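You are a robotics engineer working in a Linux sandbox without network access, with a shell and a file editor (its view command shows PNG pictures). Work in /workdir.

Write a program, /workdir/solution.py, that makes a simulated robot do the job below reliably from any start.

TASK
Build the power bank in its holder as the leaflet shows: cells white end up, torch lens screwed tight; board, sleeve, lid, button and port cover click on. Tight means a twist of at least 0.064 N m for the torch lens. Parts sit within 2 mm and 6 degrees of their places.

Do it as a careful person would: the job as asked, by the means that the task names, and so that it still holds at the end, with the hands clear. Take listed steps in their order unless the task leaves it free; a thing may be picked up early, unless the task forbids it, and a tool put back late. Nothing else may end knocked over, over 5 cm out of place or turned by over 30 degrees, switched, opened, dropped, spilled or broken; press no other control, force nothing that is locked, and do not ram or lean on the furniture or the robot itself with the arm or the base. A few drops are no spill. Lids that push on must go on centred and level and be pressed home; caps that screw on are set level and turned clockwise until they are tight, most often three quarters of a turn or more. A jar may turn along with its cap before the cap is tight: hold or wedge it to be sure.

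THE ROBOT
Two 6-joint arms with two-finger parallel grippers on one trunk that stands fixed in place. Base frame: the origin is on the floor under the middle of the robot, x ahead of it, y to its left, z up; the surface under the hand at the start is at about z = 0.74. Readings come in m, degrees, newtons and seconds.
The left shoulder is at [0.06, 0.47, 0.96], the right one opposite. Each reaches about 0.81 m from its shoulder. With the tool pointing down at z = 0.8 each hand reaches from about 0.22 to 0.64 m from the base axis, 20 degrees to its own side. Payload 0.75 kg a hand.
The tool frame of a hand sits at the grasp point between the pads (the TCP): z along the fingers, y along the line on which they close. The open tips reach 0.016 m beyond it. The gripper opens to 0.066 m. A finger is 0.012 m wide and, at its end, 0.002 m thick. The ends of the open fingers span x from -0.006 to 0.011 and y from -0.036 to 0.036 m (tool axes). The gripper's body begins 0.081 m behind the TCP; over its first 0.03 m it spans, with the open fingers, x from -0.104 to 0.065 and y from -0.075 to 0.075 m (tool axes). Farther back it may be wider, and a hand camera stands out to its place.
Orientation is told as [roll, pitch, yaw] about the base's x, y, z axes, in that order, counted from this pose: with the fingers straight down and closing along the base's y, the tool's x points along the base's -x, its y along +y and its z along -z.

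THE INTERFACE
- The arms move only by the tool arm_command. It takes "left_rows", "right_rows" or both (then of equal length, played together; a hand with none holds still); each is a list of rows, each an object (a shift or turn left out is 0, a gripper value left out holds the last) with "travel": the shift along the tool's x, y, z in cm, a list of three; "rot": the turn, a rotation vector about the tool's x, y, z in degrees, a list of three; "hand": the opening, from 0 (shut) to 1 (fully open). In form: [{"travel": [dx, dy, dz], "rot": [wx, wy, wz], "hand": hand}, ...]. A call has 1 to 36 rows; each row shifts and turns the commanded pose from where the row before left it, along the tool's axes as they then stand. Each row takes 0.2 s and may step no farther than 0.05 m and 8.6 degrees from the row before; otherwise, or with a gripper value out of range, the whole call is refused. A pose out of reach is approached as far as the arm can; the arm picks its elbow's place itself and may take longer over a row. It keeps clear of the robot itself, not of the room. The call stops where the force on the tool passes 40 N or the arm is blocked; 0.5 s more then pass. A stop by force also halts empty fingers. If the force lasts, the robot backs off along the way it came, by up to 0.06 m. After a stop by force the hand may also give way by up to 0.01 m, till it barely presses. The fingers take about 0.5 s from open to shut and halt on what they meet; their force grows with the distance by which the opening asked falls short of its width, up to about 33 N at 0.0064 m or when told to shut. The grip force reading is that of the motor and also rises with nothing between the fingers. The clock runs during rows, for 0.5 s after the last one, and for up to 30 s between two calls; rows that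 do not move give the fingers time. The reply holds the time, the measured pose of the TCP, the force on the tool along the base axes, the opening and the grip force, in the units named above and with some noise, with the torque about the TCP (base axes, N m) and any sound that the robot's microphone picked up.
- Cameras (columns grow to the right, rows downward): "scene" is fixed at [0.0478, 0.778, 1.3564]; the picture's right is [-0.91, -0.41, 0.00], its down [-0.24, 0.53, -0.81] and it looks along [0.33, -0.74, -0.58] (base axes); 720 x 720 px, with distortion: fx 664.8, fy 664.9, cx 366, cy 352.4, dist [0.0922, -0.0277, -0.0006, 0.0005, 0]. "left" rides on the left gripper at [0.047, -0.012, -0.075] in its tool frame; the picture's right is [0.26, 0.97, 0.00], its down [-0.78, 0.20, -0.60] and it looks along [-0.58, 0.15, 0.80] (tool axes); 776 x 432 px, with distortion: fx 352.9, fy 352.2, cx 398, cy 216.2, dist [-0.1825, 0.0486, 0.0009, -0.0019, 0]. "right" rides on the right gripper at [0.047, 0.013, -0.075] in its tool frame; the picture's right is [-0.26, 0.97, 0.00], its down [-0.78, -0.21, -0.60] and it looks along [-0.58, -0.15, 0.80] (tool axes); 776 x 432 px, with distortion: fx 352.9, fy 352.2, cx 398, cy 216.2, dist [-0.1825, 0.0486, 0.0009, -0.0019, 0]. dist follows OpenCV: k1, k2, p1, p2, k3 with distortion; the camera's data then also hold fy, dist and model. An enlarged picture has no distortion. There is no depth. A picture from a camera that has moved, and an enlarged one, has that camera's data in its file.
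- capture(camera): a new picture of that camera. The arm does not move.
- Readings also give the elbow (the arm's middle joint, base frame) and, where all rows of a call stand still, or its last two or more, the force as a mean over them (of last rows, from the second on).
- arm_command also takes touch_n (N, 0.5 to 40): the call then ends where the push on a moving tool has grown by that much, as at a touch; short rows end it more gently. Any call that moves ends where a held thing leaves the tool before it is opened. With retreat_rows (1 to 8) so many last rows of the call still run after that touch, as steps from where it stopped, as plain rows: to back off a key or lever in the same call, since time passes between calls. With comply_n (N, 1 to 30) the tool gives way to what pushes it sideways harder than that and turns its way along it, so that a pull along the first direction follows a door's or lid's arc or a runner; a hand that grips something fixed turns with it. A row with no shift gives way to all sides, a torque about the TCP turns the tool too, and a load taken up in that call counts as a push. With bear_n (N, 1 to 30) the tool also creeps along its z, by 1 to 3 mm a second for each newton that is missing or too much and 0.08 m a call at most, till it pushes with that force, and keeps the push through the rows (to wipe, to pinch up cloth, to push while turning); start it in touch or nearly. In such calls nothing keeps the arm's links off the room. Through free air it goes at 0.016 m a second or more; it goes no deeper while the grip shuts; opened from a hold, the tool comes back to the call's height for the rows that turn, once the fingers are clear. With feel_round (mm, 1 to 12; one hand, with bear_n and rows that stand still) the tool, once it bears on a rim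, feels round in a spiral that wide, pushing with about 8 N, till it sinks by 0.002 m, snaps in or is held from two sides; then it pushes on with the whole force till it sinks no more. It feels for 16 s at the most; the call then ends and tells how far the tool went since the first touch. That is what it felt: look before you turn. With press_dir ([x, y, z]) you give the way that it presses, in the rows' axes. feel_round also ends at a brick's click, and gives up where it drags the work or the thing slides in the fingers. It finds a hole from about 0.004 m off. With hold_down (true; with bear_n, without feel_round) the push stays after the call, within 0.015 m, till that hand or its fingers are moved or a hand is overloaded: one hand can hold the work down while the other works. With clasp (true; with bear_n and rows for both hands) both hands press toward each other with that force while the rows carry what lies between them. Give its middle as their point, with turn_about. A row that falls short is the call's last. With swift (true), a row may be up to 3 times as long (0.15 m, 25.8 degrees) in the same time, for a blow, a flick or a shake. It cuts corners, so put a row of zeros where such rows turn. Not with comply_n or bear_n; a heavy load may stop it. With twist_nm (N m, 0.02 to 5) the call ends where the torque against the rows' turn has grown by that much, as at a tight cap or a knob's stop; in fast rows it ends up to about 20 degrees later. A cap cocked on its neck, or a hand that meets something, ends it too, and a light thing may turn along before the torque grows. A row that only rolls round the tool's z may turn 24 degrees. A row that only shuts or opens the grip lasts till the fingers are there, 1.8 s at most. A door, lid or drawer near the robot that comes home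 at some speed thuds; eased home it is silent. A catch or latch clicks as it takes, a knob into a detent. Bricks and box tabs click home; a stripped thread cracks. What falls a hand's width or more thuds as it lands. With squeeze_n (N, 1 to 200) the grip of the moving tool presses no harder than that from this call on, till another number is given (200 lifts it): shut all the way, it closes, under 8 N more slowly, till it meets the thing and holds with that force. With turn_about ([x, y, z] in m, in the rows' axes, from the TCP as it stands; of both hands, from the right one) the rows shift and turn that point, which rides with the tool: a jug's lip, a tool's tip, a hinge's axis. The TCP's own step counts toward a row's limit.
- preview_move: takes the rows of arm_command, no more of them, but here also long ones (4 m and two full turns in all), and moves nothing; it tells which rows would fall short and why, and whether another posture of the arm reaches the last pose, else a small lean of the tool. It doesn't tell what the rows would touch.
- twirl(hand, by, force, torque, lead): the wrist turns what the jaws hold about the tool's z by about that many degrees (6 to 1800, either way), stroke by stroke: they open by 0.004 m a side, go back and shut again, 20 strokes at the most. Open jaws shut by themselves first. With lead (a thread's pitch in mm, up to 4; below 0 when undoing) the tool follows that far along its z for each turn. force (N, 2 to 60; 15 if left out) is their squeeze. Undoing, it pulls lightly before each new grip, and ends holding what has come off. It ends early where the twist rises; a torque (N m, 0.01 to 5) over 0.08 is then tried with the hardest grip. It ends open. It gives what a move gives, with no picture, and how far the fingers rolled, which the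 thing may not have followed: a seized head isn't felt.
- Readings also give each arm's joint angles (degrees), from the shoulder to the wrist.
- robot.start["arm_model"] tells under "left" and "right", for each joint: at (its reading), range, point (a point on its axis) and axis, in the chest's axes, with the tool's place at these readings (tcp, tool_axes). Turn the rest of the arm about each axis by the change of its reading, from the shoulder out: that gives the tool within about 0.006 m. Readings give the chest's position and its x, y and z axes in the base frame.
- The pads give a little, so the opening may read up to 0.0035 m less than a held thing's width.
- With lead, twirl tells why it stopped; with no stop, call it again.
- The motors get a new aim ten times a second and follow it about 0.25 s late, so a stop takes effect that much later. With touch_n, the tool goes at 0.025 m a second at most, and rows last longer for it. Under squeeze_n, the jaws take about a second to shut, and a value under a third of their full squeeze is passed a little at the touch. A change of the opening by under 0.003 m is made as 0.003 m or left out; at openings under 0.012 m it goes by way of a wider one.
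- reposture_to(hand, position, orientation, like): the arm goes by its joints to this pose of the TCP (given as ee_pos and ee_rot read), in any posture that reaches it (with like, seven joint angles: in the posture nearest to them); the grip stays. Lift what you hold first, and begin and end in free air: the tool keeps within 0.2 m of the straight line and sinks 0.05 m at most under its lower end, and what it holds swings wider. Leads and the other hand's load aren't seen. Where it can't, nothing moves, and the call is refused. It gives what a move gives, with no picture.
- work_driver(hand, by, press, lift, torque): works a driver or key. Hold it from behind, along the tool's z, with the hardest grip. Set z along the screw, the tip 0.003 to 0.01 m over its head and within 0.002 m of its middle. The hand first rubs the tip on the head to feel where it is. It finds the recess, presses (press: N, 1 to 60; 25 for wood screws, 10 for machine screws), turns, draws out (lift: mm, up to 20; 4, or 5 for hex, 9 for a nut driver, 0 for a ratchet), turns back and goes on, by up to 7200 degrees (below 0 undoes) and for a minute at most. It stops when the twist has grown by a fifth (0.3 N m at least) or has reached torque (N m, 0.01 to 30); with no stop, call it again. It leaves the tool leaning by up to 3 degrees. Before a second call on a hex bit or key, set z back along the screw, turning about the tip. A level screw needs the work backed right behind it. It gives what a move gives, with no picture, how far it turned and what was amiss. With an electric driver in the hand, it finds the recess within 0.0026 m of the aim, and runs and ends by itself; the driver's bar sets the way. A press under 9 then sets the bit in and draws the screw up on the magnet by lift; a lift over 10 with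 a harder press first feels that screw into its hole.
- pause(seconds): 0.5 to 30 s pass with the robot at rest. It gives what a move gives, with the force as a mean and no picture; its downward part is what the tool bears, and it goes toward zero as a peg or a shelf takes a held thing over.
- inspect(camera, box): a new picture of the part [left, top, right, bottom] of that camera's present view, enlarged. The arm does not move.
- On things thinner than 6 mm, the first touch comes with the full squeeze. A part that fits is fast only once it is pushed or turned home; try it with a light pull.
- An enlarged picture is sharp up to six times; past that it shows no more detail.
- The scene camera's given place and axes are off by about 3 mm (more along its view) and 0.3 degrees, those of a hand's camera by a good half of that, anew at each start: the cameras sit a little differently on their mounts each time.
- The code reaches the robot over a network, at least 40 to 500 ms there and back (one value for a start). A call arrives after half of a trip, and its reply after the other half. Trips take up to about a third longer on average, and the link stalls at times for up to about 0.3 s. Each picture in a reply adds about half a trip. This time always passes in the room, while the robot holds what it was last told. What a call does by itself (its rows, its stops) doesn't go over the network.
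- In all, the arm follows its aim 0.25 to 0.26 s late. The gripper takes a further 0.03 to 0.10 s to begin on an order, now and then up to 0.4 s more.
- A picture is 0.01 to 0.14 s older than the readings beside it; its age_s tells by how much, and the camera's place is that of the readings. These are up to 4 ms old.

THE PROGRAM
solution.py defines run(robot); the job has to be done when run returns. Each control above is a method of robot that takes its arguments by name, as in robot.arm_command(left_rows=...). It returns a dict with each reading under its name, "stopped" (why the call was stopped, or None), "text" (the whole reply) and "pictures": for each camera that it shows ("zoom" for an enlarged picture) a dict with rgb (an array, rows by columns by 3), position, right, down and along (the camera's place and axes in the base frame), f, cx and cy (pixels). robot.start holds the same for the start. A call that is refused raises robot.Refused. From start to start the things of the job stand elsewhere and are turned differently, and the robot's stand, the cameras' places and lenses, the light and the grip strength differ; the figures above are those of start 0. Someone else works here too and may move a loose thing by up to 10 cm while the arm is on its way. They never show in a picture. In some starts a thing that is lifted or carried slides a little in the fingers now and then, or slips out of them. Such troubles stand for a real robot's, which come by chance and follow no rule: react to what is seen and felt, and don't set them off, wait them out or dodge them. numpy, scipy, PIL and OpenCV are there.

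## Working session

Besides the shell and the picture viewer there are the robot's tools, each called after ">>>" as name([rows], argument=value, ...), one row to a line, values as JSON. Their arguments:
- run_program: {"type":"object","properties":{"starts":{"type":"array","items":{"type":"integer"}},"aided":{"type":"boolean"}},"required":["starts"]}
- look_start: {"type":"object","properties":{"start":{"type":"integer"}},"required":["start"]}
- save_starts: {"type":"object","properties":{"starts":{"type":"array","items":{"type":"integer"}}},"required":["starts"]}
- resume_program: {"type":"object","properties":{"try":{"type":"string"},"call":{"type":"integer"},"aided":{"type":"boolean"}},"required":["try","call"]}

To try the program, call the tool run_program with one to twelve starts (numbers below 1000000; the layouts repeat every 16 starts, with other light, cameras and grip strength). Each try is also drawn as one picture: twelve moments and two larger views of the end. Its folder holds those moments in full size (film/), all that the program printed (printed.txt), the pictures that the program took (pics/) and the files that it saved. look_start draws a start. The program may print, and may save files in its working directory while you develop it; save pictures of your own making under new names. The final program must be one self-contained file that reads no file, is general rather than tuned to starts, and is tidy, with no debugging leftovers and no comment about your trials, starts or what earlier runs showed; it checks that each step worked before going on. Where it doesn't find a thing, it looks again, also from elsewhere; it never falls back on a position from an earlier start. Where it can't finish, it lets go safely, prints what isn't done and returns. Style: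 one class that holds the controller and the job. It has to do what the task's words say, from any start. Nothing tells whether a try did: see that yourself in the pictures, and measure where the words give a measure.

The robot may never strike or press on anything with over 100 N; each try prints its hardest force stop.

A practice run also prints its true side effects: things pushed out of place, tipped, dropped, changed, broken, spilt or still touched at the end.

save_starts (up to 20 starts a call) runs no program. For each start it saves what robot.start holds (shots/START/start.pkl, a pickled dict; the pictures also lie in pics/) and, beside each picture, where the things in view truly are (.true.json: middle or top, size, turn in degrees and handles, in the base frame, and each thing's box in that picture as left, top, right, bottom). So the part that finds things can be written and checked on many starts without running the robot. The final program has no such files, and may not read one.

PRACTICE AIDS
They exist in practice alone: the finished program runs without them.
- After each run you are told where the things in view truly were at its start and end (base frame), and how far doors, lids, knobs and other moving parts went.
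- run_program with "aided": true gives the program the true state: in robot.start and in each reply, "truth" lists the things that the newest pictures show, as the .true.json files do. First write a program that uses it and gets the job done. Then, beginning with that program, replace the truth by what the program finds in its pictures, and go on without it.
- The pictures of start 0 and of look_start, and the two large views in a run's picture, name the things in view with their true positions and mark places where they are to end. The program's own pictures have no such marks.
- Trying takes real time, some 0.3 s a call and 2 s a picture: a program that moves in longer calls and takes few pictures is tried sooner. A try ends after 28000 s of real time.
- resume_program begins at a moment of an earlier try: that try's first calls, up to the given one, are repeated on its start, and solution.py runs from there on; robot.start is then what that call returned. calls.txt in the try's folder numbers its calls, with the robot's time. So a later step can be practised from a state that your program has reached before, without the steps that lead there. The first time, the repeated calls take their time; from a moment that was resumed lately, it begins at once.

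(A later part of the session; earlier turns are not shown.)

```bash
cd /workdir; cat src/c_vision.py
```

```text
# ---------------------------------------------------------------- fitting shapes to pictures

EDGE_NOISE, EDGE_BLOAT = 0.7, 0.25


def make_view(picture, screens):
    """A picture with the solids (camera axes) that block its sight."""
    rgb = picture["rgb"].astype(np.float32)
    return Record(rgb=rgb, f=np.array([picture["f"], picture.get("fy", picture["f"])]),
                  centre=np.array([picture["cx"], picture["cy"]]), dist=np.array(picture.get("dist", np.zeros(5)), float),
                  size=np.array(rgb.shape[1::-1]), pose=None, screens=screens, cache={})


def to_pixels(view, local):
    """Pixels of points in the camera's axes; those outside the lens's field land far outside the picture."""
    xy = local[..., :2] / np.maximum(local[..., 2:], 1e-4)
    x, y = xy[..., 0], xy[..., 1]
    k1, k2, p1, p2, k3 = view.dist
    r = np.minimum(x * x + y * y, 3.0)
    gain = 1 + r * (k1 + r * (k2 + r * k3))
    bent = np.stack([x * gain + 2 * p1 * x * y + p2 * (r + 2 * x * x), y * gain + p1 * (r + 2 * y * y) + 2 * p2 * x * y], -1)
    return np.clip(bent * view.f + view.centre, -9999, 9999)


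def to_rays(view, pixels):
    """The directions of pixels in the camera's axes."""
    rays = np.concatenate([(pixels - view.centre) / view.f, np.ones(pixels.shape[:-1] + (1,))], -1)
    for _ in range(12):
        rays[..., :2] += (pixels - to_pixels(view, rays)) / view.f
    return unit(rays)


def project(view, points):
    return to_pixels(view, apply(inverse(view.pose), points))


def in_picture(view, pixels, border=2):
    return ((pixels >= border) & (pixels <= view.size - 1 - border)).all(-1)


def sample(image, pixels):
    flat = pixels.reshape(-1, 2).astype(np.float32)
    columns = 512
    grid = np.zeros((-(-len(flat) // columns) * columns or columns, 2), np.float32)
    grid[:len(flat)] = flat
    out = cv2.remap(image, grid.reshape(-1, columns, 2), None, cv2.INTER_LINEAR, borderMode=cv2.BORDER_REPLICATE)
    return out.reshape(len(grid), -1)[:len(flat)].reshape(pixels.shape[:-1] + image.shape[2:])


def placed_solids(body, grow=0.0):
    R, p = body.pose[:3, :3], body.pose[:3, 3]
    return [(s.normals @ R.T, s.offsets + grow + s.normals @ R.T @ p) for s in body.shape if s.kind == "solid"]


def clearance(points, solids):
    """About how far the nearest point stays from the solids; below 0 where one is inside."""
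    return min([(points @ normals.T - offsets).max(1).min() for normals, offsets in solids], default=1.0)


def blocked(points, eye, solids):
    """Whether the line from each point to the eye passes through one of the convex solids."""
    hidden = np.zeros(len(points), bool)
    for normals, offsets in solids:
        start, end = points @ normals.T - offsets, normals @ eye - offsets
        near = ~((start > 0) & (end > 0)).any(1) & ~hidden
        if near.any():
            start = start[near]
            with np.errstate(divide="ignore", invalid="ignore"):
                t = start / (start - end)
            hidden[near] = np.where(start > 0, t, 0).max(1) < np.where(end > 0, t, 1).min(1)
    return hidden


def out_of_sight(view, points, solids):
    return blocked(points, view.pose[:3, 3], solids) | blocked(apply(inverse(view.pose), points), np.zeros(3), view.screens)


def outline(view, body, others=()):
    """The points of a body's edges that the other solids leave in view, with their pixels, outward directions and tints."""
    eye = apply(inverse(body.pose), view.pose[:3, 3])
    found = []
    for number, piece in enumerate(body.shape):
        if piece.kind == "edge":
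            sight = unit(eye - piece.point)
            facing, other = (sight * piece.face).sum(1) > 0.08, (sight * piece.other).sum(1) > 0
            for crease, tint in enumerate(piece.tints):
                rows = np.flatnonzero(facing & (other == bool(crease)))
                if tint is not None and len(rows):
                    found.append((piece.point[rows], piece.out[rows], np.cross(piece.face[rows], piece.out[rows]), tint, number, rows))
        elif piece.kind == "flank":
            toward = raised((eye - piece.axis)[:, :2], 0)
            cosine = np.minimum(piece.radius / np.linalg.norm(toward, axis=1, keepdims=True), 1)
            for sign in (1, -1):
                out = unit(toward) * cosine + sign * np.cross(UP, unit(toward)) * np.sqrt(1 - cosine ** 2)
                rows = np.flatnonzero(cosine[:, 0] < 0.8)
                if len(rows):
                    found.append(((piece.axis + piece.radius * out)[rows], out[rows], np.tile(UP, (len(rows), 1)), piece.tints[0], number, rows))
    if not found:
        return None
    local, out, along = (np.vstack([f[k] for f in found]) for k in range(3))
    tint = np.vstack([np.tile(f[3], (len(f[0]), 1)) for f in found]).astype(np.float32)
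    piece = np.concatenate([np.full(len(f[0]), f[4]) for f in found])
    row = np.concatenate([f[5] for f in found])
    points = apply(body.pose, local)
    pixels = project(view, points)
    keep = ~blocked(points, view.pose[:3, 3], placed_solids(body, -0.2 * MM))
    whole = keep.sum()
    keep &= in_picture(view, pixels, 4)
    keep[keep] = ~out_of_sight(view, points[keep], others)
    if not keep.any():
        return None
    local, out, along, pixels = local[keep], out[keep], along[keep], pixels[keep]
    tangent = unit(project(view, apply(body.pose, local + 1e-5 * along)) - pixels)
    normal = np.c_[-tangent[:, 1], tangent[:, 0]]
    normal *= np.sign((normal * (project(view, apply(body.pose, local + 1e-5 * out)) - pixels)).sum(1))[:, None]
    return Record(local=local, pixels=pixels, normal=normal, tint=tint[keep], piece=piece[keep], row=row[keep], out=out, whole=whole)


def find_edges(view, edges, reach):
    """How far along its normal each edge truly lies, in pixels, and how sure that is (0 to 1)."""
    steps = np.arange(-np.ceil(reach) - 2, np.ceil(reach) + 2.1, 0.5)
    tangent = np.c_[-edges.normal[:, 1], edges.normal[:, 0]]
    line = edges.pixels[:, None] + steps[:, None] * edges.normal[:, None]
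    profile = sum(sample(view.rgb, line + k * tangent[:, None]) for k in (-1, 0, 1)) / 3
    level = (np.log(profile + 12) * edges.tint[:, None]).sum(-1)
    drop = level[:, :-4] - level[:, 4:]
    peak = (drop[:, 1:-1] >= drop[:, :-2]) & (drop[:, 1:-1] > drop[:, 2:])
    merit = np.where(peak, np.sqrt(np.clip(drop[:, 1:-1], 0, 0.6)), 0) * np.exp(-0.5 * (steps[3:-3] / (0.7 * reach)) ** 2)
    rows = np.arange(len(profile))
    best = merit.argmax(1) + 1
    change = profile[:, :-4] - profile[:, 4:]
    slope = (change * change[rows, best][:, None]).sum(-1)
    around = np.clip(best[:, None] + np.arange(-1, 2), 1, slope.shape[1] - 2)
    top = around[rows, slope[rows[:, None], around].argmax(1)]
    a, b, c = (slope[rows, top + k] for k in (-1, 0, 1))
    offset = steps[top + 2] + 0.5 * np.clip(0.5 * (c - a) / np.maximum(2 * b - a - c, 1e-6), -1, 1)
    return offset, np.clip((drop[rows, best] - 0.03) / 0.07, 0, 1) * (merit.max(1) > 0)


def edge_motion(view, points, normal):
    """How each edge moves along its normal, in pixels, as its point shifts along the outer axes."""
    pixels = project(view, points)
    return np.stack([((project(view, points + 1e-6 * e) - pixels) * normal).sum(1) * 1e6 for e in np.eye(3)], 1)


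def fit(view, body, others, expected, spread, reaches=(5, 3, 2)):
    """Moves a body from where it stands till its edges lie on those in the picture.

    Gives its pose and covariance, how many edge points are in sight and the share of them that was found.
    """
    body = Record(shape=body.shape, pose=body.pose)
    firmness = np.linalg.inv(spread)
    for reach in reaches:
        edges = outline(view, body, others)
        if edges is None:
            return Record(pose=expected, spread=spread, count=0, whole=1, share=0.0)
        offset, sure = find_edges(view, edges, reach)
        goal = (edges.pixels * edges.normal).sum(1) + offset
        groups = (edges.piece[:, None] == np.unique(edges.piece)).astype(float)
        bloat = np.zeros(groups.shape[1])
        for scale in (0.6 * reach, 0.4 * reach, 0.3 * reach):
            points = apply(body.pose, edges.local)
            miss = goal - (project(view, points) * edges.normal).sum(1)
            motion = edge_motion(view, points, edges.normal)
            J = np.c_[motion, np.cross(points - body.pose[:3, 3], motion)]
            for _ in range(2):
                left = miss - groups @ bloat
                weight = sure / (1 + (left / scale) ** 2) ** 2 / EDGE_NOISE ** 2
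                hold = weight @ groups + 1 / EDGE_BLOAT ** 2
                bloat = (weight * miss) @ groups / hold
            shared = (J * weight[:, None]).T @ groups
            H = (J * weight[:, None]).T @ J - (shared / hold) @ shared.T + firmness
            pull = J.T @ (weight * miss) - shared @ bloat + firmness @ difference(expected, body.pose)
            body.pose = nudged(body.pose, np.linalg.solve(H, pull))
    return Record(pose=body.pose, spread=np.linalg.inv(H), count=len(left), whole=edges.whole,
                  share=((sure > 0.3) & (np.abs(left) < 1.0)).mean())


def slope_image(view, tint, blur):
    """The softly limited gradient of one tint, as two channels."""
    key = (tuple(tint), blur)
    if key not in view.cache:
        level = cv2.GaussianBlur(np.log(view.rgb + 12) @ np.asarray(tint, np.float32), (0, 0), 0.8)
        slope = np.dstack([cv2.Sobel(level, cv2.CV_32F, 1, 0), cv2.Sobel(level, cv2.CV_32F, 0, 1)]) / 8
        slope /= np.sqrt((slope ** 2).sum(-1, keepdims=True) + 0.04 ** 2)
        view.cache[key] = cv2.GaussianBlur(slope, (0, 0), blur)
    return view.cache[key]


def shift_scores(view, edges, radius, blur):
    """How well the edges lie on the picture's for each shift of up to radius pixels."""
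    score = np.zeros((2 * radius + 1, 2 * radius + 1), np.float32)
    for tint in np.unique(edges.tint, axis=0):
        image = cv2.copyMakeBorder(slope_image(view, tint, blur), radius, radius, radius, radius, cv2.BORDER_CONSTANT, value=0)
        rows = (edges.tint == tint).all(1)
        for (u, v), normal in zip(np.round(edges.pixels[rows]).astype(int), edges.normal[rows].astype(np.float32)):
            score -= image[v:v + 2 * radius + 1, u:u + 2 * radius + 1] @ normal
    return score / (len(edges.pixels) + 5)


def rough_fit(view, body, others, spread):
    """The pose, within the given spread, at which the body's edges lie about on those in the picture."""
    turn = np.sqrt(spread[5, 5])
    steps = int(2.2 * turn / (4 * DEG))
    best = (-np.inf, body.pose)
    for angle in np.arange(-steps, steps + 1) * 4 * DEG:
        guess = Record(shape=body.shape, pose=nudged(body.pose, spread[5] / spread[5, 5] * angle))
        edges = outline(view, guess, others)
        if edges is None:
            continue
        rest = spread - np.outer(spread[5], spread[5]) / (spread[5, 5] + (2 * DEG) ** 2)
        middle = apply(guess.pose, edges.local.mean(0))
        J = edge_motion(view, np.array([middle, middle]), np.eye(2)) @ lever(guess.pose[:3, 3], middle)[:3]
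        scatter = J @ rest @ J.T + np.eye(2)
        radius = int(min(3.5 * np.sqrt(np.linalg.eigvalsh(scatter)[1]), 90))
        if radius < 6 and not steps:
            break
        shifts = np.stack(np.meshgrid(*[np.arange(-radius, radius + 1.0)] * 2), -1)
        surprise = (shifts @ np.linalg.inv(scatter) * shifts).sum(-1) + (angle / turn) ** 2
        score = shift_scores(view, edges, radius, 1.5) * np.exp(-0.02 * surprise)
        if score.max() > best[0]:
            shift = shifts.reshape(-1, 2)[score.argmax()]
            best = (score.max(), nudged(guess.pose, rest @ J.T @ np.linalg.solve(scatter, shift)))
    return best[1]


# ---------------------------------------------------------------- the gripper

TIP = 0.016
TIP_MIDDLE = np.array([0.0025, 0.0, TIP])
TIP_HALF_WIDTH = 0.0055
FULL_OPENING = 0.066


def finger_solids(opening, grow=1.5 * MM):
    """Each finger as two convex solids in the tool's axes."""
    solids = []
    for sign in (1, -1):
        for planes in (
                [((0, 0, 1), (0, 0, TIP)), ((0, 0, -1), (0, 0, -0.081)),
                 ((0, -1, -0.07), (0, -1.2 * MM, TIP)), ((0, 1, 0.45), (0, 0.8 * MM, TIP)), ((0, 1, 0), (0, 0.026, 0)),
                 ((1, 0, 0.30), (0.008, 0, TIP)), ((-1, 0, 0.30), (-0.003, 0, TIP))],
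                [((0, 0, 1), (0, 0, -0.038)), ((0, 0, -1), (0, 0, -0.081)), ((0, -1, 0), (0, 0.003, 0)),
                 ((0, 1, 0), (0, 0.026, 0)), ((1, 0, 0), (0.032, 0, 0)), ((1, 0, 0.9), (0.024, 0, -0.038)),
                 ((-1, 0, 0), (-0.030, 0, 0))]):
            normals = unit([n for n, _ in planes]) * (1, sign, 1)
            points = (np.array([p for _, p in planes]) + (0, opening / 2, 0)) * (1, sign, 1)
            solids.append((normals, (normals * points).sum(1) + grow))
    return solids


def finger_screens(opening, mount):
    return [(n @ mount[:3, :3], d - n @ mount[:3, 3]) for n, d in finger_solids(opening)]



def finger_points(opening):
    points = []
    for back in (0, 0.004, 0.009, 0.015, 0.023, 0.032, 0.043, 0.055, 0.07, 0.085):
        half, thick = min(TIP_HALF_WIDTH + 0.29 * back + 0.008 * (back > 0.06), 0.031), min(0.002 + 0.42 * back, 0.026)
        points += [(TIP_MIDDLE[0] + x * half, side * (opening / 2 + y), TIP - back)
                   for x in (-1, 0, 1) for y in (0, thick) for side in (1, -1)]
    return np.array(points)


def grid_points(xs, ys, zs):
    return np.stack(np.meshgrid(xs, ys, zs), -1).reshape(-1, 3) * MM


BODY_POINTS = np.vstack([
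    grid_points((-25, 0, 25), np.linspace(-76, 76, 11), (-81, -112)),
    grid_points((36, 52, 68), (-30, -15, 0, 15, 30), (-70, -88, -106)),
    grid_points((-50, -68, -86, -104), (-24, -8, 8, 24), (-102,)),
    grid_points((-115,), (-24, -8, 8, 24), (-125, -150, -175)),
    grid_points((-45, 45), (-40, 0, 40), (-130, -165, -200, -240))])
```

```bash
cd /workdir; cat src/d_parts.py dev/shapes2.py src/e_find.py
```

```text
# ---------------------------------------------------------------- the parts

def grip_site(width, tip, low=None, slides=(0,), at=(0, 0), turn=0.0, cost=0.0):
    """Where a part can be held (mm): the fingertips' height, the lowest that a leaning tip may come, and shifts along the site."""
    return Record(width=width * MM, tip=tip * MM, low=(tip - 9 if low is None else low) * MM, slides=np.array(slides) * MM,
                  at=np.array(at) * MM, turn=turn * DEG, cost=cost)


ROUND = 24
LONG = (0, -15, 15, -30, 30, -40, 40)
KINDS = {
    "holder": Record(size=(160, 91, 17.5), turns=2, sites=[]),
    "rack": Record(size=(184, 76, 17), turns=2, sites=[]),
    "blue": Record(size=(106, 43, 2), turns=2, sites=[grip_site(43, -0.8, -4, LONG)]),
    "deep": Record(size=(107, 44, 24), turns=2, sites=[grip_site(44, 14, 10, LONG)]),
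    "cell": Record(size=(18, 18, 65), turns=ROUND, sites=[grip_site(18, 55)]),
    "shallow": Record(size=(107, 44, 11), turns=2, sites=[grip_site(44, 4, 1.5, LONG)]),
    "red": Record(size=(100, 38, 10), turns=2, sites=[grip_site(11.5, 4.5, 3, (0, -5, 5)), grip_site(23.5, 4.5, 3, turn=90, cost=0.5)]),
    "board": Record(size=(96, 38, 14), turns=1, sites=[grip_site(38, 2.5, 1.2, LONG)]),
    "sleeve": Record(size=(114, 51, 82), turns=2, sites=[grip_site(51.3, 70, None, LONG)]),
    "lid": Record(size=(114, 51, 22), turns=1, sites=[grip_site(51.3, 9, 6, LONG)]),
    "lens": Record(size=(27, 27, 12), turns=ROUND, sites=[grip_site(27, 4.5, 2)]),
    "button": Record(size=(13, 13, 9), turns=ROUND, sites=[grip_site(12.8, 5.5, 4.5)]),
    "cover": Record(size=(28, 20, 8), turns=2, sites=[grip_site(20.2, 4.8, 3.5), grip_site(28, 4.8, 3.5, turn=90, cost=0.3)]),
}
LEANS = np.array([0, 8, -8, 16, -16, 24, -24, 32, -32, 40, -40]) * DEG


def grips_of(kind):
    """The ways to hold a part: the tool's pose in the part's axes, the width held and a cost."""
    grips = []
    for site in KINDS[kind].sites:
        for side in (0, np.pi) if KINDS[kind].turns == 1 else (0,):
            for lean in LEANS:
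                for slide in site.slides:
                    R = rot_z(site.turn + side) @ DOWN @ rot_y(lean)
                    tip = np.r_[site.at + slide * rot_z(site.turn)[:2, 0], max(site.tip, site.low + TIP_HALF_WIDTH * abs(np.sin(lean)))]
                    grips.append(Record(pose=pose(R, tip - R @ TIP_MIDDLE), width=site.width, lean=lean,
                                        cost=site.cost + (abs(lean - 5 * DEG) / (24 * DEG)) ** 2 + (slide / 0.025) ** 2))
    return sorted(grips, key=lambda grip: grip.cost)


def symmetries(kind):
    return [flat_pose(0, 0, 0, 2 * np.pi * k / KINDS[kind].turns) for k in range(KINDS[kind].turns)]


def hull_points(kind):
    length, width, height = KINDS[kind].size
    if KINDS[kind].turns == ROUND:
        ring = circles(width, count=8)[0]
    else:
        ring = oblong(length, width, -0.8, step=13)[0]
    return np.vstack([raised(ring, z) for z in np.linspace(0, height, 2 + int(height // 25))]) * MM


def fixtures_round(holder):
    """The leaflet that leans behind the holder and the wall behind that, as solids."""
    facing = flat_pose(*holder[:3, 3], wrap(yaw_of(holder) + np.pi / 2, np.pi))
    leaflet = Record(kind="solid", normals=np.array([rot_y(30 * DEG) @ (-1, 0, 0), (0, 1, 0), (0, -1, 0), UP]),
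                     offsets=np.array([-0.114 * np.cos(30 * DEG), 0.218, 0.218, 0.27]))
    wall = Record(kind="solid", normals=np.array([[-1.0, 0, 0]]), offsets=np.array([-0.31]))
    return placed_solids(Record(shape=[leaflet, wall], pose=facing))

DIM=dict(sx=144.,sy=74.,sd=5.7,sz=6.85,hz=6.2,tl=110.9,tw=47.8,tz=17.45,til=108.,tiw=45.,tfz=8.5,
 dl=107.,dw=44.,dh=24.,dd=18.9,cd=17.8,ch=64.6,cw=14.5,ct=17.7,cb=7.,bl=106.1,bw=43.1,bh=1.3,bp=11.9,bz=1.85,
 rl=99.9,rw=37.9,rh=1.6,rd=5.,rdz=1.75,rcl=23.3,rcw=11.4,rcz=9.8,rpx=34.,rpd=5.7,rpz=9.8,
 sl=106.8,sw=43.9,sh=11.3,shd=12.8,shz=9.3,srl=105.8,srw=43.4,
 vl=114.1,vw=51.3,vh=82.,vil=110.9,viw=47.8,vc=3.,
 ll=114.3,lw=51.4,lh=16.,lbx=-38.,lbd=18.2,lbz=22.,lyd=5.9,lyz=22.1,lhx=-12.,lhd=13.6,lpx=35.,lpl=24.7,lpw=16.7,lsz=4.,
 ol=96.,ow=38.,oh=5.7,obx=-38.,obd=14.,obz=10.,oyd=4.8,oyz=11.3,ocl=18.,ocw=12.,ocz=10.,ocx=7.,oux=35.,oul=6.,ouw=13.,ouz=14.,
 al=184.4,aw=76.2,ah=17.,ad=19.,
 nd=27.1,nh=12.,ng=20.3,kl=28.05,kw=20.2,kh=8.3,kt=3.1,ud=12.8,uh=9.)
def shapes(D):
    D=Record(**D); S={}; H=hole_places()
    screws=corners(D.sx,D.sy)
    S['holder']=[top_edge(circles(D.sd,screws,12),D.sz,BLUE),foot_edge(circles(D.sd,screws,12),D.hz,BLUE),
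        top_edge(oblong(D.tl,D.tw,2),D.tz,DARK),hole_edge(oblong(D.til,D.tiw,1),D.tz,None,DARK),
        *walls(D.tl,D.tw,5,D.tz,1.5),block(91,68,0,8),block(132,40,0,8)]
    S['deep']=[top_edge(oblong(D.dl,D.dw),D.dh,RED,BRIGHT),foot_edge(oblong(D.dl,D.dw),0,RED),marking(circles(D.dd,H),D.dh,DARK),
        flanks(0.1,2,22,RED,corners(D.dl,D.dw)),block(D.dl,D.dw,0,D.dh)]
    S['cell']=[flanks(D.cd,3,62,GREEN),foot_edge(circles(D.cd),0.5,GREEN),marking(circles(D.cw),D.ch,(1,0,0)),top_edge(circles(D.ct),D.ch-0.3,GREEN),drum(D.cd,0,D.ch)]
    S['blue']=[top_edge(oblong(D.bl,D.bw),D.bh,BLUE),foot_edge(oblong(D.bl,D.bw),0,BLUE),marking(circles(D.bp,H,gap=0.55),D.bz,(1,0,0)),block(D.bl,D.bw,0,D.bh)]
    posts=[(D.rpx,0),(-D.rpx,0)]
    S['red']=[top_edge(oblong(D.rl,D.rw),D.rh,RED),foot_edge(oblong(D.rl,D.rw),0,RED),marking(circles(D.rd,H,10),D.rdz,UNRED),
        top_edge(oblong(D.rcl,D.rcw),D.rcz,(-1,0,0)),foot_edge(oblong(D.rcl,D.rcw),D.rh,(-1,0,0)),top_edge(circles(D.rpd,posts,12),D.rpz,UNRED),
        block(D.rl,D.rw,0,D.rh),block(D.rcl,D.rcw,0,D.rcz)]+[drum(D.rpd,0,D.rpz,p) for p in posts]
    S['shallow']=[marking(circles(D.shd,H),D.shz,DARK),foot_edge(oblong(D.sl,D.sw),0,BLUE),top_edge(oblong(D.srl,D.srw,2),D.sh,BLUE),
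        block(D.sl,D.sw,0,D.shz),*walls(D.srl,D.srw,0,D.sh,2.2)]
    S['sleeve']=[top_edge(oblong(D.vl,D.vw,3),D.vh,BLUE,PALE),marking(oblong(D.vil,D.viw,2),D.vh,(0,0,-1)),foot_edge(oblong(D.vl,D.vw,3),0,BLUE),
        flanks(2*D.vc,3,79,BLUE,corners(D.vl,D.vw,D.vc)),*walls(D.vl,D.vw,0,D.vh,1.6,D.vc)]
    S['lid']=[top_edge(oblong(D.ll,D.lw,3),D.lh,DARK,BRIGHT),foot_edge(oblong(D.ll,D.lw,3),D.lsz,DARK),
        top_edge(circles(D.lbd,[(D.lbx,0)],24),D.lbz,BRIGHT),marking(circles(D.lyd,[(D.lbx,0)],16),D.lyz,YELLOW),
        top_edge(circles(D.lhd,[(D.lhx,0)]),D.lh,DARK),top_edge(oblong(D.lpl,D.lpw,at=(D.lpx,0)),D.lh,DARK),
        block(D.ll,D.lw,D.lsz,D.lh,3),drum(D.lbd,0,D.lbz,(D.lbx,0))]
    S['board']=[top_edge(oblong(D.ol,D.ow,2),D.oh,GREEN),foot_edge(oblong(D.ol,D.ow,2),D.oh-1.6,GREEN),top_edge(circles(D.obd,[(D.obx,0)]),D.obz,RED),
        marking(circles(D.oyd,[(D.obx,0)],14),D.oyz,YELLOW),top_edge(oblong(D.ocl,D.ocw,at=(D.ocx,0)),D.ocz,RED),foot_edge(oblong(D.ocl,D.ocw,at=(D.ocx,0)),D.oh,RED),
        block(D.ol,D.ow,D.oh-1.6,D.oh,2),block(D.ocl,D.ocw,5,D.ocz,at=(D.ocx,0)),drum(D.obd,5,D.obz,(D.obx,0)),block(6,6,5,10,at=(-12,0)),
        *[p for x in(D.oux-7,D.oux+7) for p in(block(D.oul,D.ouw,5,D.ouz,at=(x,0)),top_edge(oblong(D.oul,D.ouw,at=(x,0)),D.ouz,RED))]]
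    S['rack']=[top_edge(oblong(D.al,D.aw,step=4),D.ah,BLUE,BRIGHT),foot_edge(oblong(D.al,D.aw,step=4),0,BLUE),
        marking(circles(D.ad,[(36*i,19*j) for i in range(-2,3) for j in(1,-1)],10),D.ah,DARK),block(D.al,D.aw,0,D.ah)]
    S['lens']=[marking(circles(D.ng,count=32),D.nh,BRIGHT),top_edge(circles(D.nd,count=40),D.nh,BLUE,BLUE),drum(D.nd,0,D.nh)]
    S['cover']=[top_edge(oblong(D.kl,D.kw,1,step=1),D.kh,BLUE),foot_edge(oblong(D.kl,D.kw,1,step=1),D.kh-D.kt,BLUE),block(D.kl,D.kw,D.kh-D.kt,D.kh,1)]
    S['button']=[top_edge(circles(D.ud,count=32),D.uh-0.5,RED),foot_edge(circles(D.ud,count=32),0,RED),flanks(D.ud,1,8,RED,step=1),drum(D.ud,0,D.uh)]
    return S
SHAPES=shapes(DIM)


# ---------------------------------------------------------------- finding things by colour

TABLE = 0.74
PLAN_STEP = 0.002
PLAN = np.stack(np.meshgrid(np.arange(0.12, 0.86, PLAN_STEP), np.arange(-0.64, 0.64, PLAN_STEP), indexing="ij"), -1)

# Log brightness, red over green and green over blue, against the table's wood, with their tolerances.
COLOURS = {
    "wood": ((-0.1, 0.0, 0.0), (0.3, 0.055, 0.075)),
    "blue": ((-0.3, -0.53, -0.78), (0.35, 0.12, 0.14)),
    "red": ((-0.3, 0.73, -0.25), (0.4, 0.2, 0.16)),
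    "orange": ((-0.4, 0.36, 0.35), (0.7, 0.14, 0.22)),
    "green": ((-0.5, -0.82, -0.08), (0.45, 0.2, 0.12)),
    "white": ((0.55, -0.24, -0.35), (0.2, 0.08, 0.08)),
    "pale": ((0.25, -0.23, -0.31), (0.25, 0.07, 0.08)),
    "grey": ((0.0, -0.28, -0.45), (0.25, 0.07, 0.09)),
    "navy": ((-1.1, -0.42, -0.65), (0.5, 0.17, 0.17)),
    "black": ((-1.1, -0.25, -0.41), (0.4, 0.1, 0.11)),
}


def wood_colour(views):
    """The log colour of the table, which fills most of the upper part of these pictures."""
    level = np.log(np.vstack([view.rgb[:140:3, ::3].reshape(-1, 3) for view in views]) + 8)
    wood = np.log([158, 125, 84])
    for width in (0.2, 0.1, 0.06):
        hue = np.diff(level - wood, axis=1)
        near = (np.abs(hue) < width).all(1) & (np.abs((level - wood).mean(1)) < 0.6)
        if near.any():
            wood = np.median(level[near], axis=0)
    return wood


def colour_match(view, colour):
    """For each pixel that the fingers leave free, how well it has the colour (0 to 1)."""
    if "free" not in view.cache:
        coarse = np.stack(np.meshgrid(np.arange(2, view.size[0], 4.0), np.arange(2, view.size[1], 4.0)), -1)
        free = ~blocked(to_rays(view, coarse).reshape(-1, 3), np.zeros(3), view.screens).reshape(coarse.shape[:2])
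        view.cache["free"] = cv2.resize(free.astype(np.float32), tuple(map(int, view.size)))
        level = np.log(cv2.GaussianBlur(view.rgb, (0, 0), 0.7) + 8) - view.wood
        view.cache["colour"] = np.dstack([level.mean(-1), -np.diff(level, axis=-1)]).astype(np.float32)
    centre, tolerance = np.float32(COLOURS[colour])
    distance = (((view.cache["colour"] - centre) / tolerance) ** 2).sum(-1)
    return view.cache["free"] / (1 + (distance / 5) ** 2)


def from_above(view, colour, height):
    """The colour's match over the plan of the table, for what lies at a height above it."""
    coarse = PLAN[1::5, 1::5] + PLAN_STEP
    pixels = project(view, np.dstack([coarse, np.full(coarse.shape[:2], TABLE + height)])).astype(np.float32)
    pixels = cv2.resize(pixels, (5 * pixels.shape[1], 5 * pixels.shape[0]))[:PLAN.shape[0], :PLAN.shape[1]]
    return cv2.remap(colour_match(view, colour), pixels, None, cv2.INTER_LINEAR, borderMode=cv2.BORDER_CONSTANT, borderValue=0)


def stencil(length, width, yaw, sign):
    """Weights over the plan's grid that count for an oblong (a disc where both sizes are equal) and against its surroundings."""
    radius = int(np.hypot(length + 12, width + 12) * MM / PLAN_STEP / 2) + 1
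    steps = np.arange(-radius, radius + 1) * PLAN_STEP / MM
    xy = np.stack(np.meshgrid(steps, steps, indexing="ij"), -1) @ rot_z(yaw)[:2, :2]
    outside = np.linalg.norm(xy, axis=-1) - length / 2 if length == width else (np.abs(xy) - (length / 2, width / 2)).max(-1)

    def within(distance):
        return np.clip(0.5 - distance * MM / PLAN_STEP, 0, 1)

    body = within(outside) - sign.hollow * within(outside + 4)
    against = [within(outside - 6) - within(outside)]
    if sign.dots:
        against.append(within(np.linalg.norm(xy[:, :, None] - hole_places(), axis=-1).min(-1) - sign.dots / 2))
        body -= against[-1]
    return (body / body.sum() - sum(0.6 * part / part.sum() for part in against)).astype(np.float32)


def patches(view, sign, most):
    """The places and turns at which a picture best shows a sign."""
    layers = [from_above(view, colour, height * MM) for colour, height, _, _ in sign.patches]
    rows, columns = np.nonzero(layers[0] > 0.5)
    if len(rows) < 5:
        return []
    box = np.s_[max(rows.min() - 40, 0):rows.max() + 40, max(columns.min() - 40, 0):columns.max() + 40]
    yaws = [0.0] if all(length == width for _, _, length, width in sign.patches) else np.arange(0, np.pi, 10 * DEG)
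    scores = np.array([np.mean([cv2.filter2D(layer[box], -1, stencil(length, width, yaw, sign), borderType=cv2.BORDER_CONSTANT)
                                for layer, (_, _, length, width) in zip(layers, sign.patches)], axis=0) for yaw in yaws])
    best, found = scores.max(0), []
    while len(found) < most and best.max() > 0.25:
        at = np.unravel_index(best.argmax(), best.shape)
        found.append(Record(score=best[at], place=PLAN[box][at], yaw=yaws[scores[(slice(None),) + at].argmax()]))
        best[np.linalg.norm(PLAN[box] - found[-1].place, axis=-1) < 0.75 * sign.patches[0][3] * MM] = 0
    return found


def sign(*patches, foot=0.0, rise=1.5, tilt=1.0, hollow=False, dots=0, posture=None):
    """How a thing shows from above: (colour, height, length, width) of its patches, and how it may stand, in mm and degrees."""
    return Record(patches=patches, hollow=hollow, dots=dots, posture=pose(None, (0, 0, foot * MM)) if posture is None else posture,
                  spread=spread_of((30, 30, rise), (tilt, tilt, 8)))


SIGNS = {
    "holder": [sign(("black", 14, 111, 48), rise=0.1, tilt=0.1)],
    "deep": [sign(("orange", 24, 107, 44), ("orange", 0, 107, 44))],
    "blue": [sign(("blue", 12, 106, 43), foot=11, rise=5)],
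    "red": [sign(("red", 12, 100, 38), foot=11, rise=5)],
    "shallow": [sign(("white", 10, 107, 44), dots=10)],
    "rack": [sign(("pale", 17, 184, 76), rise=0.3, tilt=0.3)],
    "sleeve": [sign(("navy", 79, 114, 51), ("navy", 4, 114, 51), hollow=True)],
    "lid": [sign(("black", 13, 114, 51))],
    "board": [sign(("green", 9, 96, 38), foot=3, rise=4, tilt=3)],
    "cell": [sign(("white", 67, 14, 14), ("green", 45, 18, 18), ("green", 28, 18, 18), foot=2, rise=2.5, tilt=0.7)],
    "lens": [sign(("white", 12, 22, 22))],
    "button": [sign(("red", 7, 13, 13))],
    "cover": [sign(("grey", 8, 28, 20))],
}
```

```bash
cd /workdir; sed -n 1,260p src/f_main.py
```

```text
# ---------------------------------------------------------------- the builder

FULL_REACH, EASY_REACH = 0.603, 0.596
FRICTION_LAG = np.array([0.12, 0.85, 0.35, 0.2, 0.3, 0.22]) * DEG
JOINT_SETS = [np.flatnonzero([k >> j & 1 for j in range(6)]) for k in range(1, 64)]

# An arm's errors are its joints' offsets and twists of its base, its hand and its camera's mount.
JOINTS, BASE, DRIFT, MOUNT = (slice(6 * k, 6 * k + 6) for k in range(4))
ARM_SPREADS = (np.eye(6) * (2 * DEG) ** 2, spread_of(3, 0.4), spread_of(0.35, 0.06), spread_of((2, 2, 3), 0.25))
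PICTURE_SPREAD = spread_of(0.1, 0.1)
MOST_THINGS = 28
LEAST_MERIT = 0.35
CLEAR_SIGHT = 22 * DEG


def slack_scale(slack):
    return np.r_[np.array(slack)[[0, 0, 1]] * MM, np.array(slack)[[2, 2, 3]] * DEG]


class Builder:
    """Keeps a map of the bench and of the arms' own errors, and builds the power bank by it."""

    def __init__(self, robot):
        self.robot, self.reply = robot, robot.start
        self.things = []
        self.fixtures = []
        self.spread = np.zeros((48 + 6 * MOST_THINGS,) * 2)
        chest = pose(np.array(self.reply["chest axes"]).T, self.reply["chest position"])
        self.arms = []
        for k, name in enumerate(HANDS):
            read = read_pose(self.reply, name)
            self.arms.append(Record(
                name=name, shoulder=apply(chest, self.reply["arm_model"][name]["point"][1]), aim=read, looked_from=read,
                mount=inverse(read) @ camera_pose(self.reply["pictures"][name]), looks=0, error=np.zeros(24),
                slot=np.arange(24 * k, 24 * k + 24), sag=np.zeros(6), wood=None, held=None, grip=None))
            for part, spread in zip((JOINTS, BASE, DRIFT, MOUNT), ARM_SPREADS):
                self.forget(self.arms[k].slot[part], spread)

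    # ------------------------------------------------------------ the map

    def forget(self, slot, spread):
        self.spread[slot, :] = self.spread[:, slot] = 0
        self.spread[np.ix_(slot, slot)] = spread

    def add_thing(self, kind, where, spread):
        first = min(set(range(48, len(self.spread), 6)) - {thing.slot[0] for thing in self.things})
        thing = Record(kind=kind, shape=SHAPES[kind], pose=where, slot=np.arange(first, first + 6), in_hand=None,
                       built=False, seen=None)
        self.things.append(thing)
        self.forget(thing.slot, spread)
        return thing

    def remove(self, thing):
        self.things = [other for other in self.things if other is not thing]

    def all_of(self, kind):
        return [thing for thing in self.things if thing.kind == kind]

    def reading(self, arm):
        return read_pose(self.reply, arm.name)

    def base_error(self, arm):
        return nudged(pose(None, arm.shoulder), arm.error[BASE]) @ pose(None, -arm.shoulder)

    def tool(self, arm, read=None):
        """Where the tool truly is at a reading, by default the latest."""
        q = joints_for(arm.shoulder, self.reading(arm) if read is None else read) + arm.error[JOINTS]
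        return nudged(self.base_error(arm) @ forward(arm.shoulder, q)[0], arm.error[DRIFT])

    def joints_at(self, arm, T):
        """The joint readings at which the tool truly is at T."""
        return joints_for(arm.shoulder, inverse(self.base_error(arm)) @ nudged(T, -arm.error[DRIFT])) - arm.error[JOINTS]

    def solids(self, leave_out=(), near=None, within=0.0):
        return [solid for thing in self.things if not any(thing is other for other in leave_out)
                and (near is None or np.linalg.norm((thing.pose[:3, 3] - near)[:2]) < within + KINDS[thing.kind].size[0] * MM / 2)
                for solid in placed_solids(thing)]

    def place_view(self, view):
        arm = view.arm
        view.tool = self.tool(arm, view.read)
        view.pose = view.tool @ nudged(arm.mount, arm.error[MOUNT])
        if arm.held:
            arm.held.pose = view.tool @ arm.held.in_hand

    def relative_motion(self, view, thing):
        """How a thing moves against a camera with each number of the map."""
        arm, at, A = view.arm, thing.pose[:3, 3], np.zeros((6, len(self.spread)))
        A[:, arm.slot[MOUNT]] = -lever(view.pose[:3, 3], at) @ turned_axes(view.tool)
        if thing is arm.held:
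            A[:, thing.slot] = turned_axes(view.tool)
        else:
            A[:, thing.slot] = np.eye(6)
            A[:, arm.slot[JOINTS]] = -jacobian(arm.shoulder, joints_for(arm.shoulder, view.read) + arm.error[JOINTS], at)
            A[:, arm.slot[BASE]] = -lever(arm.shoulder, at)
            A[:, arm.slot[DRIFT]] = -lever(view.tool[:3, 3], at)
        return A

    def learn(self, found):
        """Carries what a picture showed about one thing over to the whole map."""
        gain = self.spread @ found.motion.T @ np.linalg.inv(found.before)
        self.spread -= gain @ (found.before - found.spread) @ gain.T
        self.spread = (self.spread + self.spread.T) / 2
        change = gain @ found.twist
        for arm in self.arms:
            arm.error += change[arm.slot]
        for thing in self.things:
            if thing.in_hand is None:
                thing.pose = nudged(thing.pose, change[thing.slot])
            else:
                thing.in_hand = nudged(thing.in_hand, change[thing.slot])

    def examine(self, view, thing, search=None):
        """Fits a thing to a picture near where the map has it, searching as widely as the map is unsure."""
        A = self.relative_motion(view, thing)
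        spread = A @ self.spread @ A.T + PICTURE_SPREAD
        middle = (view.pose[:3, 3] + thing.pose[:3, 3]) / 2
        others = self.solids([thing], middle, np.linalg.norm((middle - thing.pose[:3, 3])[:2]) + 0.06)
        guess = Record(shape=thing.shape, pose=rough_fit(view, thing, others, spread if search is None else search))
        found = fit(view, guess, others, thing.pose, spread)
        found.motion, found.before, found.twist = A, spread, difference(found.pose, thing.pose)
        found.surprise = found.twist @ np.linalg.solve(spread, found.twist)
        doubt = np.sqrt(np.trace(spread[:3, :3])) > 0.008
        found.good = found.count * found.share >= (25 if doubt else 10) and found.share > (0.7 if doubt else 0.55) and found.surprise < 60
        return found

    def match(self, view, thing):
        """Looks for a thing near where the map has it, and learns from it if it is there."""
        if not in_picture(view, project(view, apply(thing.pose, hull_points(thing.kind)))).any():
            return None
        found = self.examine(view, thing)
        if found.good:
            self.learn(found)
            self.place_view(view)
        return found

    def turn_to(self, view):
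        """Makes a picture the one that the map learns from; the hand's drift differs from place to place."""
        arm = view.arm
        way = difference(view.read, arm.looked_from)
        kept, drift = np.exp(-0.05 - np.linalg.norm(way[:3]) / 0.15 - np.linalg.norm(way[3:])), arm.slot[DRIFT]
        arm.looked_from = view.read
        arm.error[DRIFT] *= kept
        self.spread[drift, :] *= kept
        self.spread[:, drift] *= kept
        self.spread[np.ix_(drift, drift)] += (1 - kept ** 2) * ARM_SPREADS[2]
        self.place_view(view)

    def picture(self, arm):
        picture = self.robot.capture(camera=arm.name)["pictures"][arm.name]
        arm.looks += 1
        arm.mount = nudged(arm.mount, difference(inverse(self.reading(arm)) @ camera_pose(picture), arm.mount) / arm.looks)
        view = make_view(picture, finger_screens(self.reply[arm.name + "_width"], nudged(arm.mount, arm.error[MOUNT])))
        view.arm, view.read, view.wood = arm, camera_pose(picture) @ inverse(arm.mount), arm.wood
        self.turn_to(view)
        return view

    def look(self, arm):
        """Takes a picture and brings the map into line with it."""
        view = self.picture(arm)
        if arm.held:
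            self.spread[np.ix_(arm.held.slot, arm.held.slot)] += spread_of((1, 0.3, 1.5), (0.5, 2, 0.5))
        for thing in sorted(self.things, key=lambda t: -KINDS[t.kind].size[0] / np.linalg.norm(t.pose[:3, 3] - view.pose[:3, 3])):
            thing.seen = self.match(view, thing) if thing is arm.held or thing.in_hand is None else None
        return view

    # ------------------------------------------------------------ finding

    def sightings(self, view, kind):
        """The things of a kind that a picture shows and the map hasn't."""
        self.place_view(view)
        sightings = []
        for sign in SIGNS[kind]:
            for patch in patches(view, sign, 12 if kind == "cell" else 3):
                for flip in (0, np.pi) if KINDS[kind].turns == 1 else (0,):
                    guess = flat_pose(*patch.place, TABLE, patch.yaw + flip) @ sign.posture
                    if self.taken(kind, guess):
                        continue
                    thing = self.add_thing(kind, guess, sign.spread)
                    found = self.examine(view, thing, spread_of((4, 4, 0.1), (0.1, 0.1, 1 if KINDS[kind].turns == ROUND else 4)))
                    self.remove(thing)
                    merit = found.share ** 2 * found.count / (found.count + 0.3 * found.whole) * (0.5 + 0.6 * patch.score)
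                    if found.good and found.surprise < 20 and found.count > 0.45 * found.whole:
                        sightings.append(Record(view=view, place=inverse(view.pose) @ found.pose, sign=sign, merit=merit, patch=patch, found=found))
        return sightings

    def taken(self, kind, where):
        middle = apply(where, (0, 0, KINDS[kind].size[2] * MM / 2))
        return clearance(middle[None], self.fixtures) < 0 or any(thing.in_hand is None and (thing.kind, kind) != ("rack", "cell")
                   and (np.abs(apply(inverse(thing.pose), middle)[:2]) < np.array(KINDS[thing.kind].size[:2]) * MM / 2 + 0.003).all()
                   for thing in self.things)

    def discover(self, views, kind):
        """Adds to the map what these pictures show best of a kind, till it has as many as there are."""
        sightings = [sighting for view in views for sighting in self.sightings(view, kind)]
        for sighting in sorted(sightings, key=lambda s: -s.merit):
            if sighting.merit > LEAST_MERIT and self.missing(kind):
                self.adopt(kind, sighting, views)

    def adopt(self, kind, sighting, views):
        """Enters a sighting in the map, unless the other pictures speak against it."""
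        view, posture = sighting.view, sighting.sign.posture
        self.turn_to(view)
        level = view.pose @ sighting.place @ inverse(posture)
        where = flat_pose(*level[:2, 3], TABLE, yaw_of(level)) @ posture
        if self.taken(kind, where):
            return
        before = self.spread.copy(), [arm.error.copy() for arm in self.arms], [(thing.pose, thing.in_hand) for thing in self.things]
        thing = self.add_thing(kind, where, sighting.sign.spread)
        found = self.examine(view, thing, spread_of(1, 0.5))
        votes = [found.good]
        if found.good:
            self.learn(found)
            for other in sorted(views, key=lambda v: (v.arm is not view.arm, np.linalg.norm(difference(v.read, view.read))))[1:]:
                self.turn_to(other)
                found = self.match(other, thing)
                if found and found.count > 0.6 * found.whole:
                    votes.append(found.good)
        if np.mean(votes) < 0.55:
            self.remove(thing)
            self.spread = before[0]
            for arm, error in zip(self.arms, before[1]):
                arm.error = error
            for other, poses in zip(self.things, before[2]):
                other.pose, other.in_hand = poses
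        elif kind == "holder":
            self.fixtures = fixtures_round(thing.pose)

    def missing(self, kind):
        return (10 if kind == "cell" else 1) - len(self.all_of(kind))

    # ------------------------------------------------------------ moving

    def send(self, arm, aims, opening=None, **options):
        """Commands the arm through poses as it reads them; tells whether it was stopped."""
        steps = [arm.aim]
        for T in aims:
            steps += between(steps[-1], drawn_in(arm.shoulder, T, FULL_REACH), 0.045, 8 * DEG)
        for first in range(1, len(steps), 36):
            rows = []
            for T in steps[first:first + 36]:
                step, arm.aim = inverse(arm.aim) @ T, T
                rows.append({"travel": (100 * step[:3, 3]).tolist(), "rot": (rotation_vector(step[:3, :3]) / DEG).tolist()})
            if opening is not None:
                rows[0]["hand"] = float(np.clip(opening / FULL_OPENING, 0, 1))
            self.reply = self.robot.arm_command(**{arm.name + "_rows": rows}, **options)
            if self.reply["stopped"]:
                arm.aim = self.reading(arm)
                break
        if arm.held:
            arm.held.pose = self.tool(arm) @ arm.held.in_hand
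        return bool(self.reply["stopped"])

    def joints(self, arm):
        return joints_for(arm.shoulder, self.reading(arm))

    def lag(self, arm):
        """How far each joint trails its aim, beyond its steady sag."""
```

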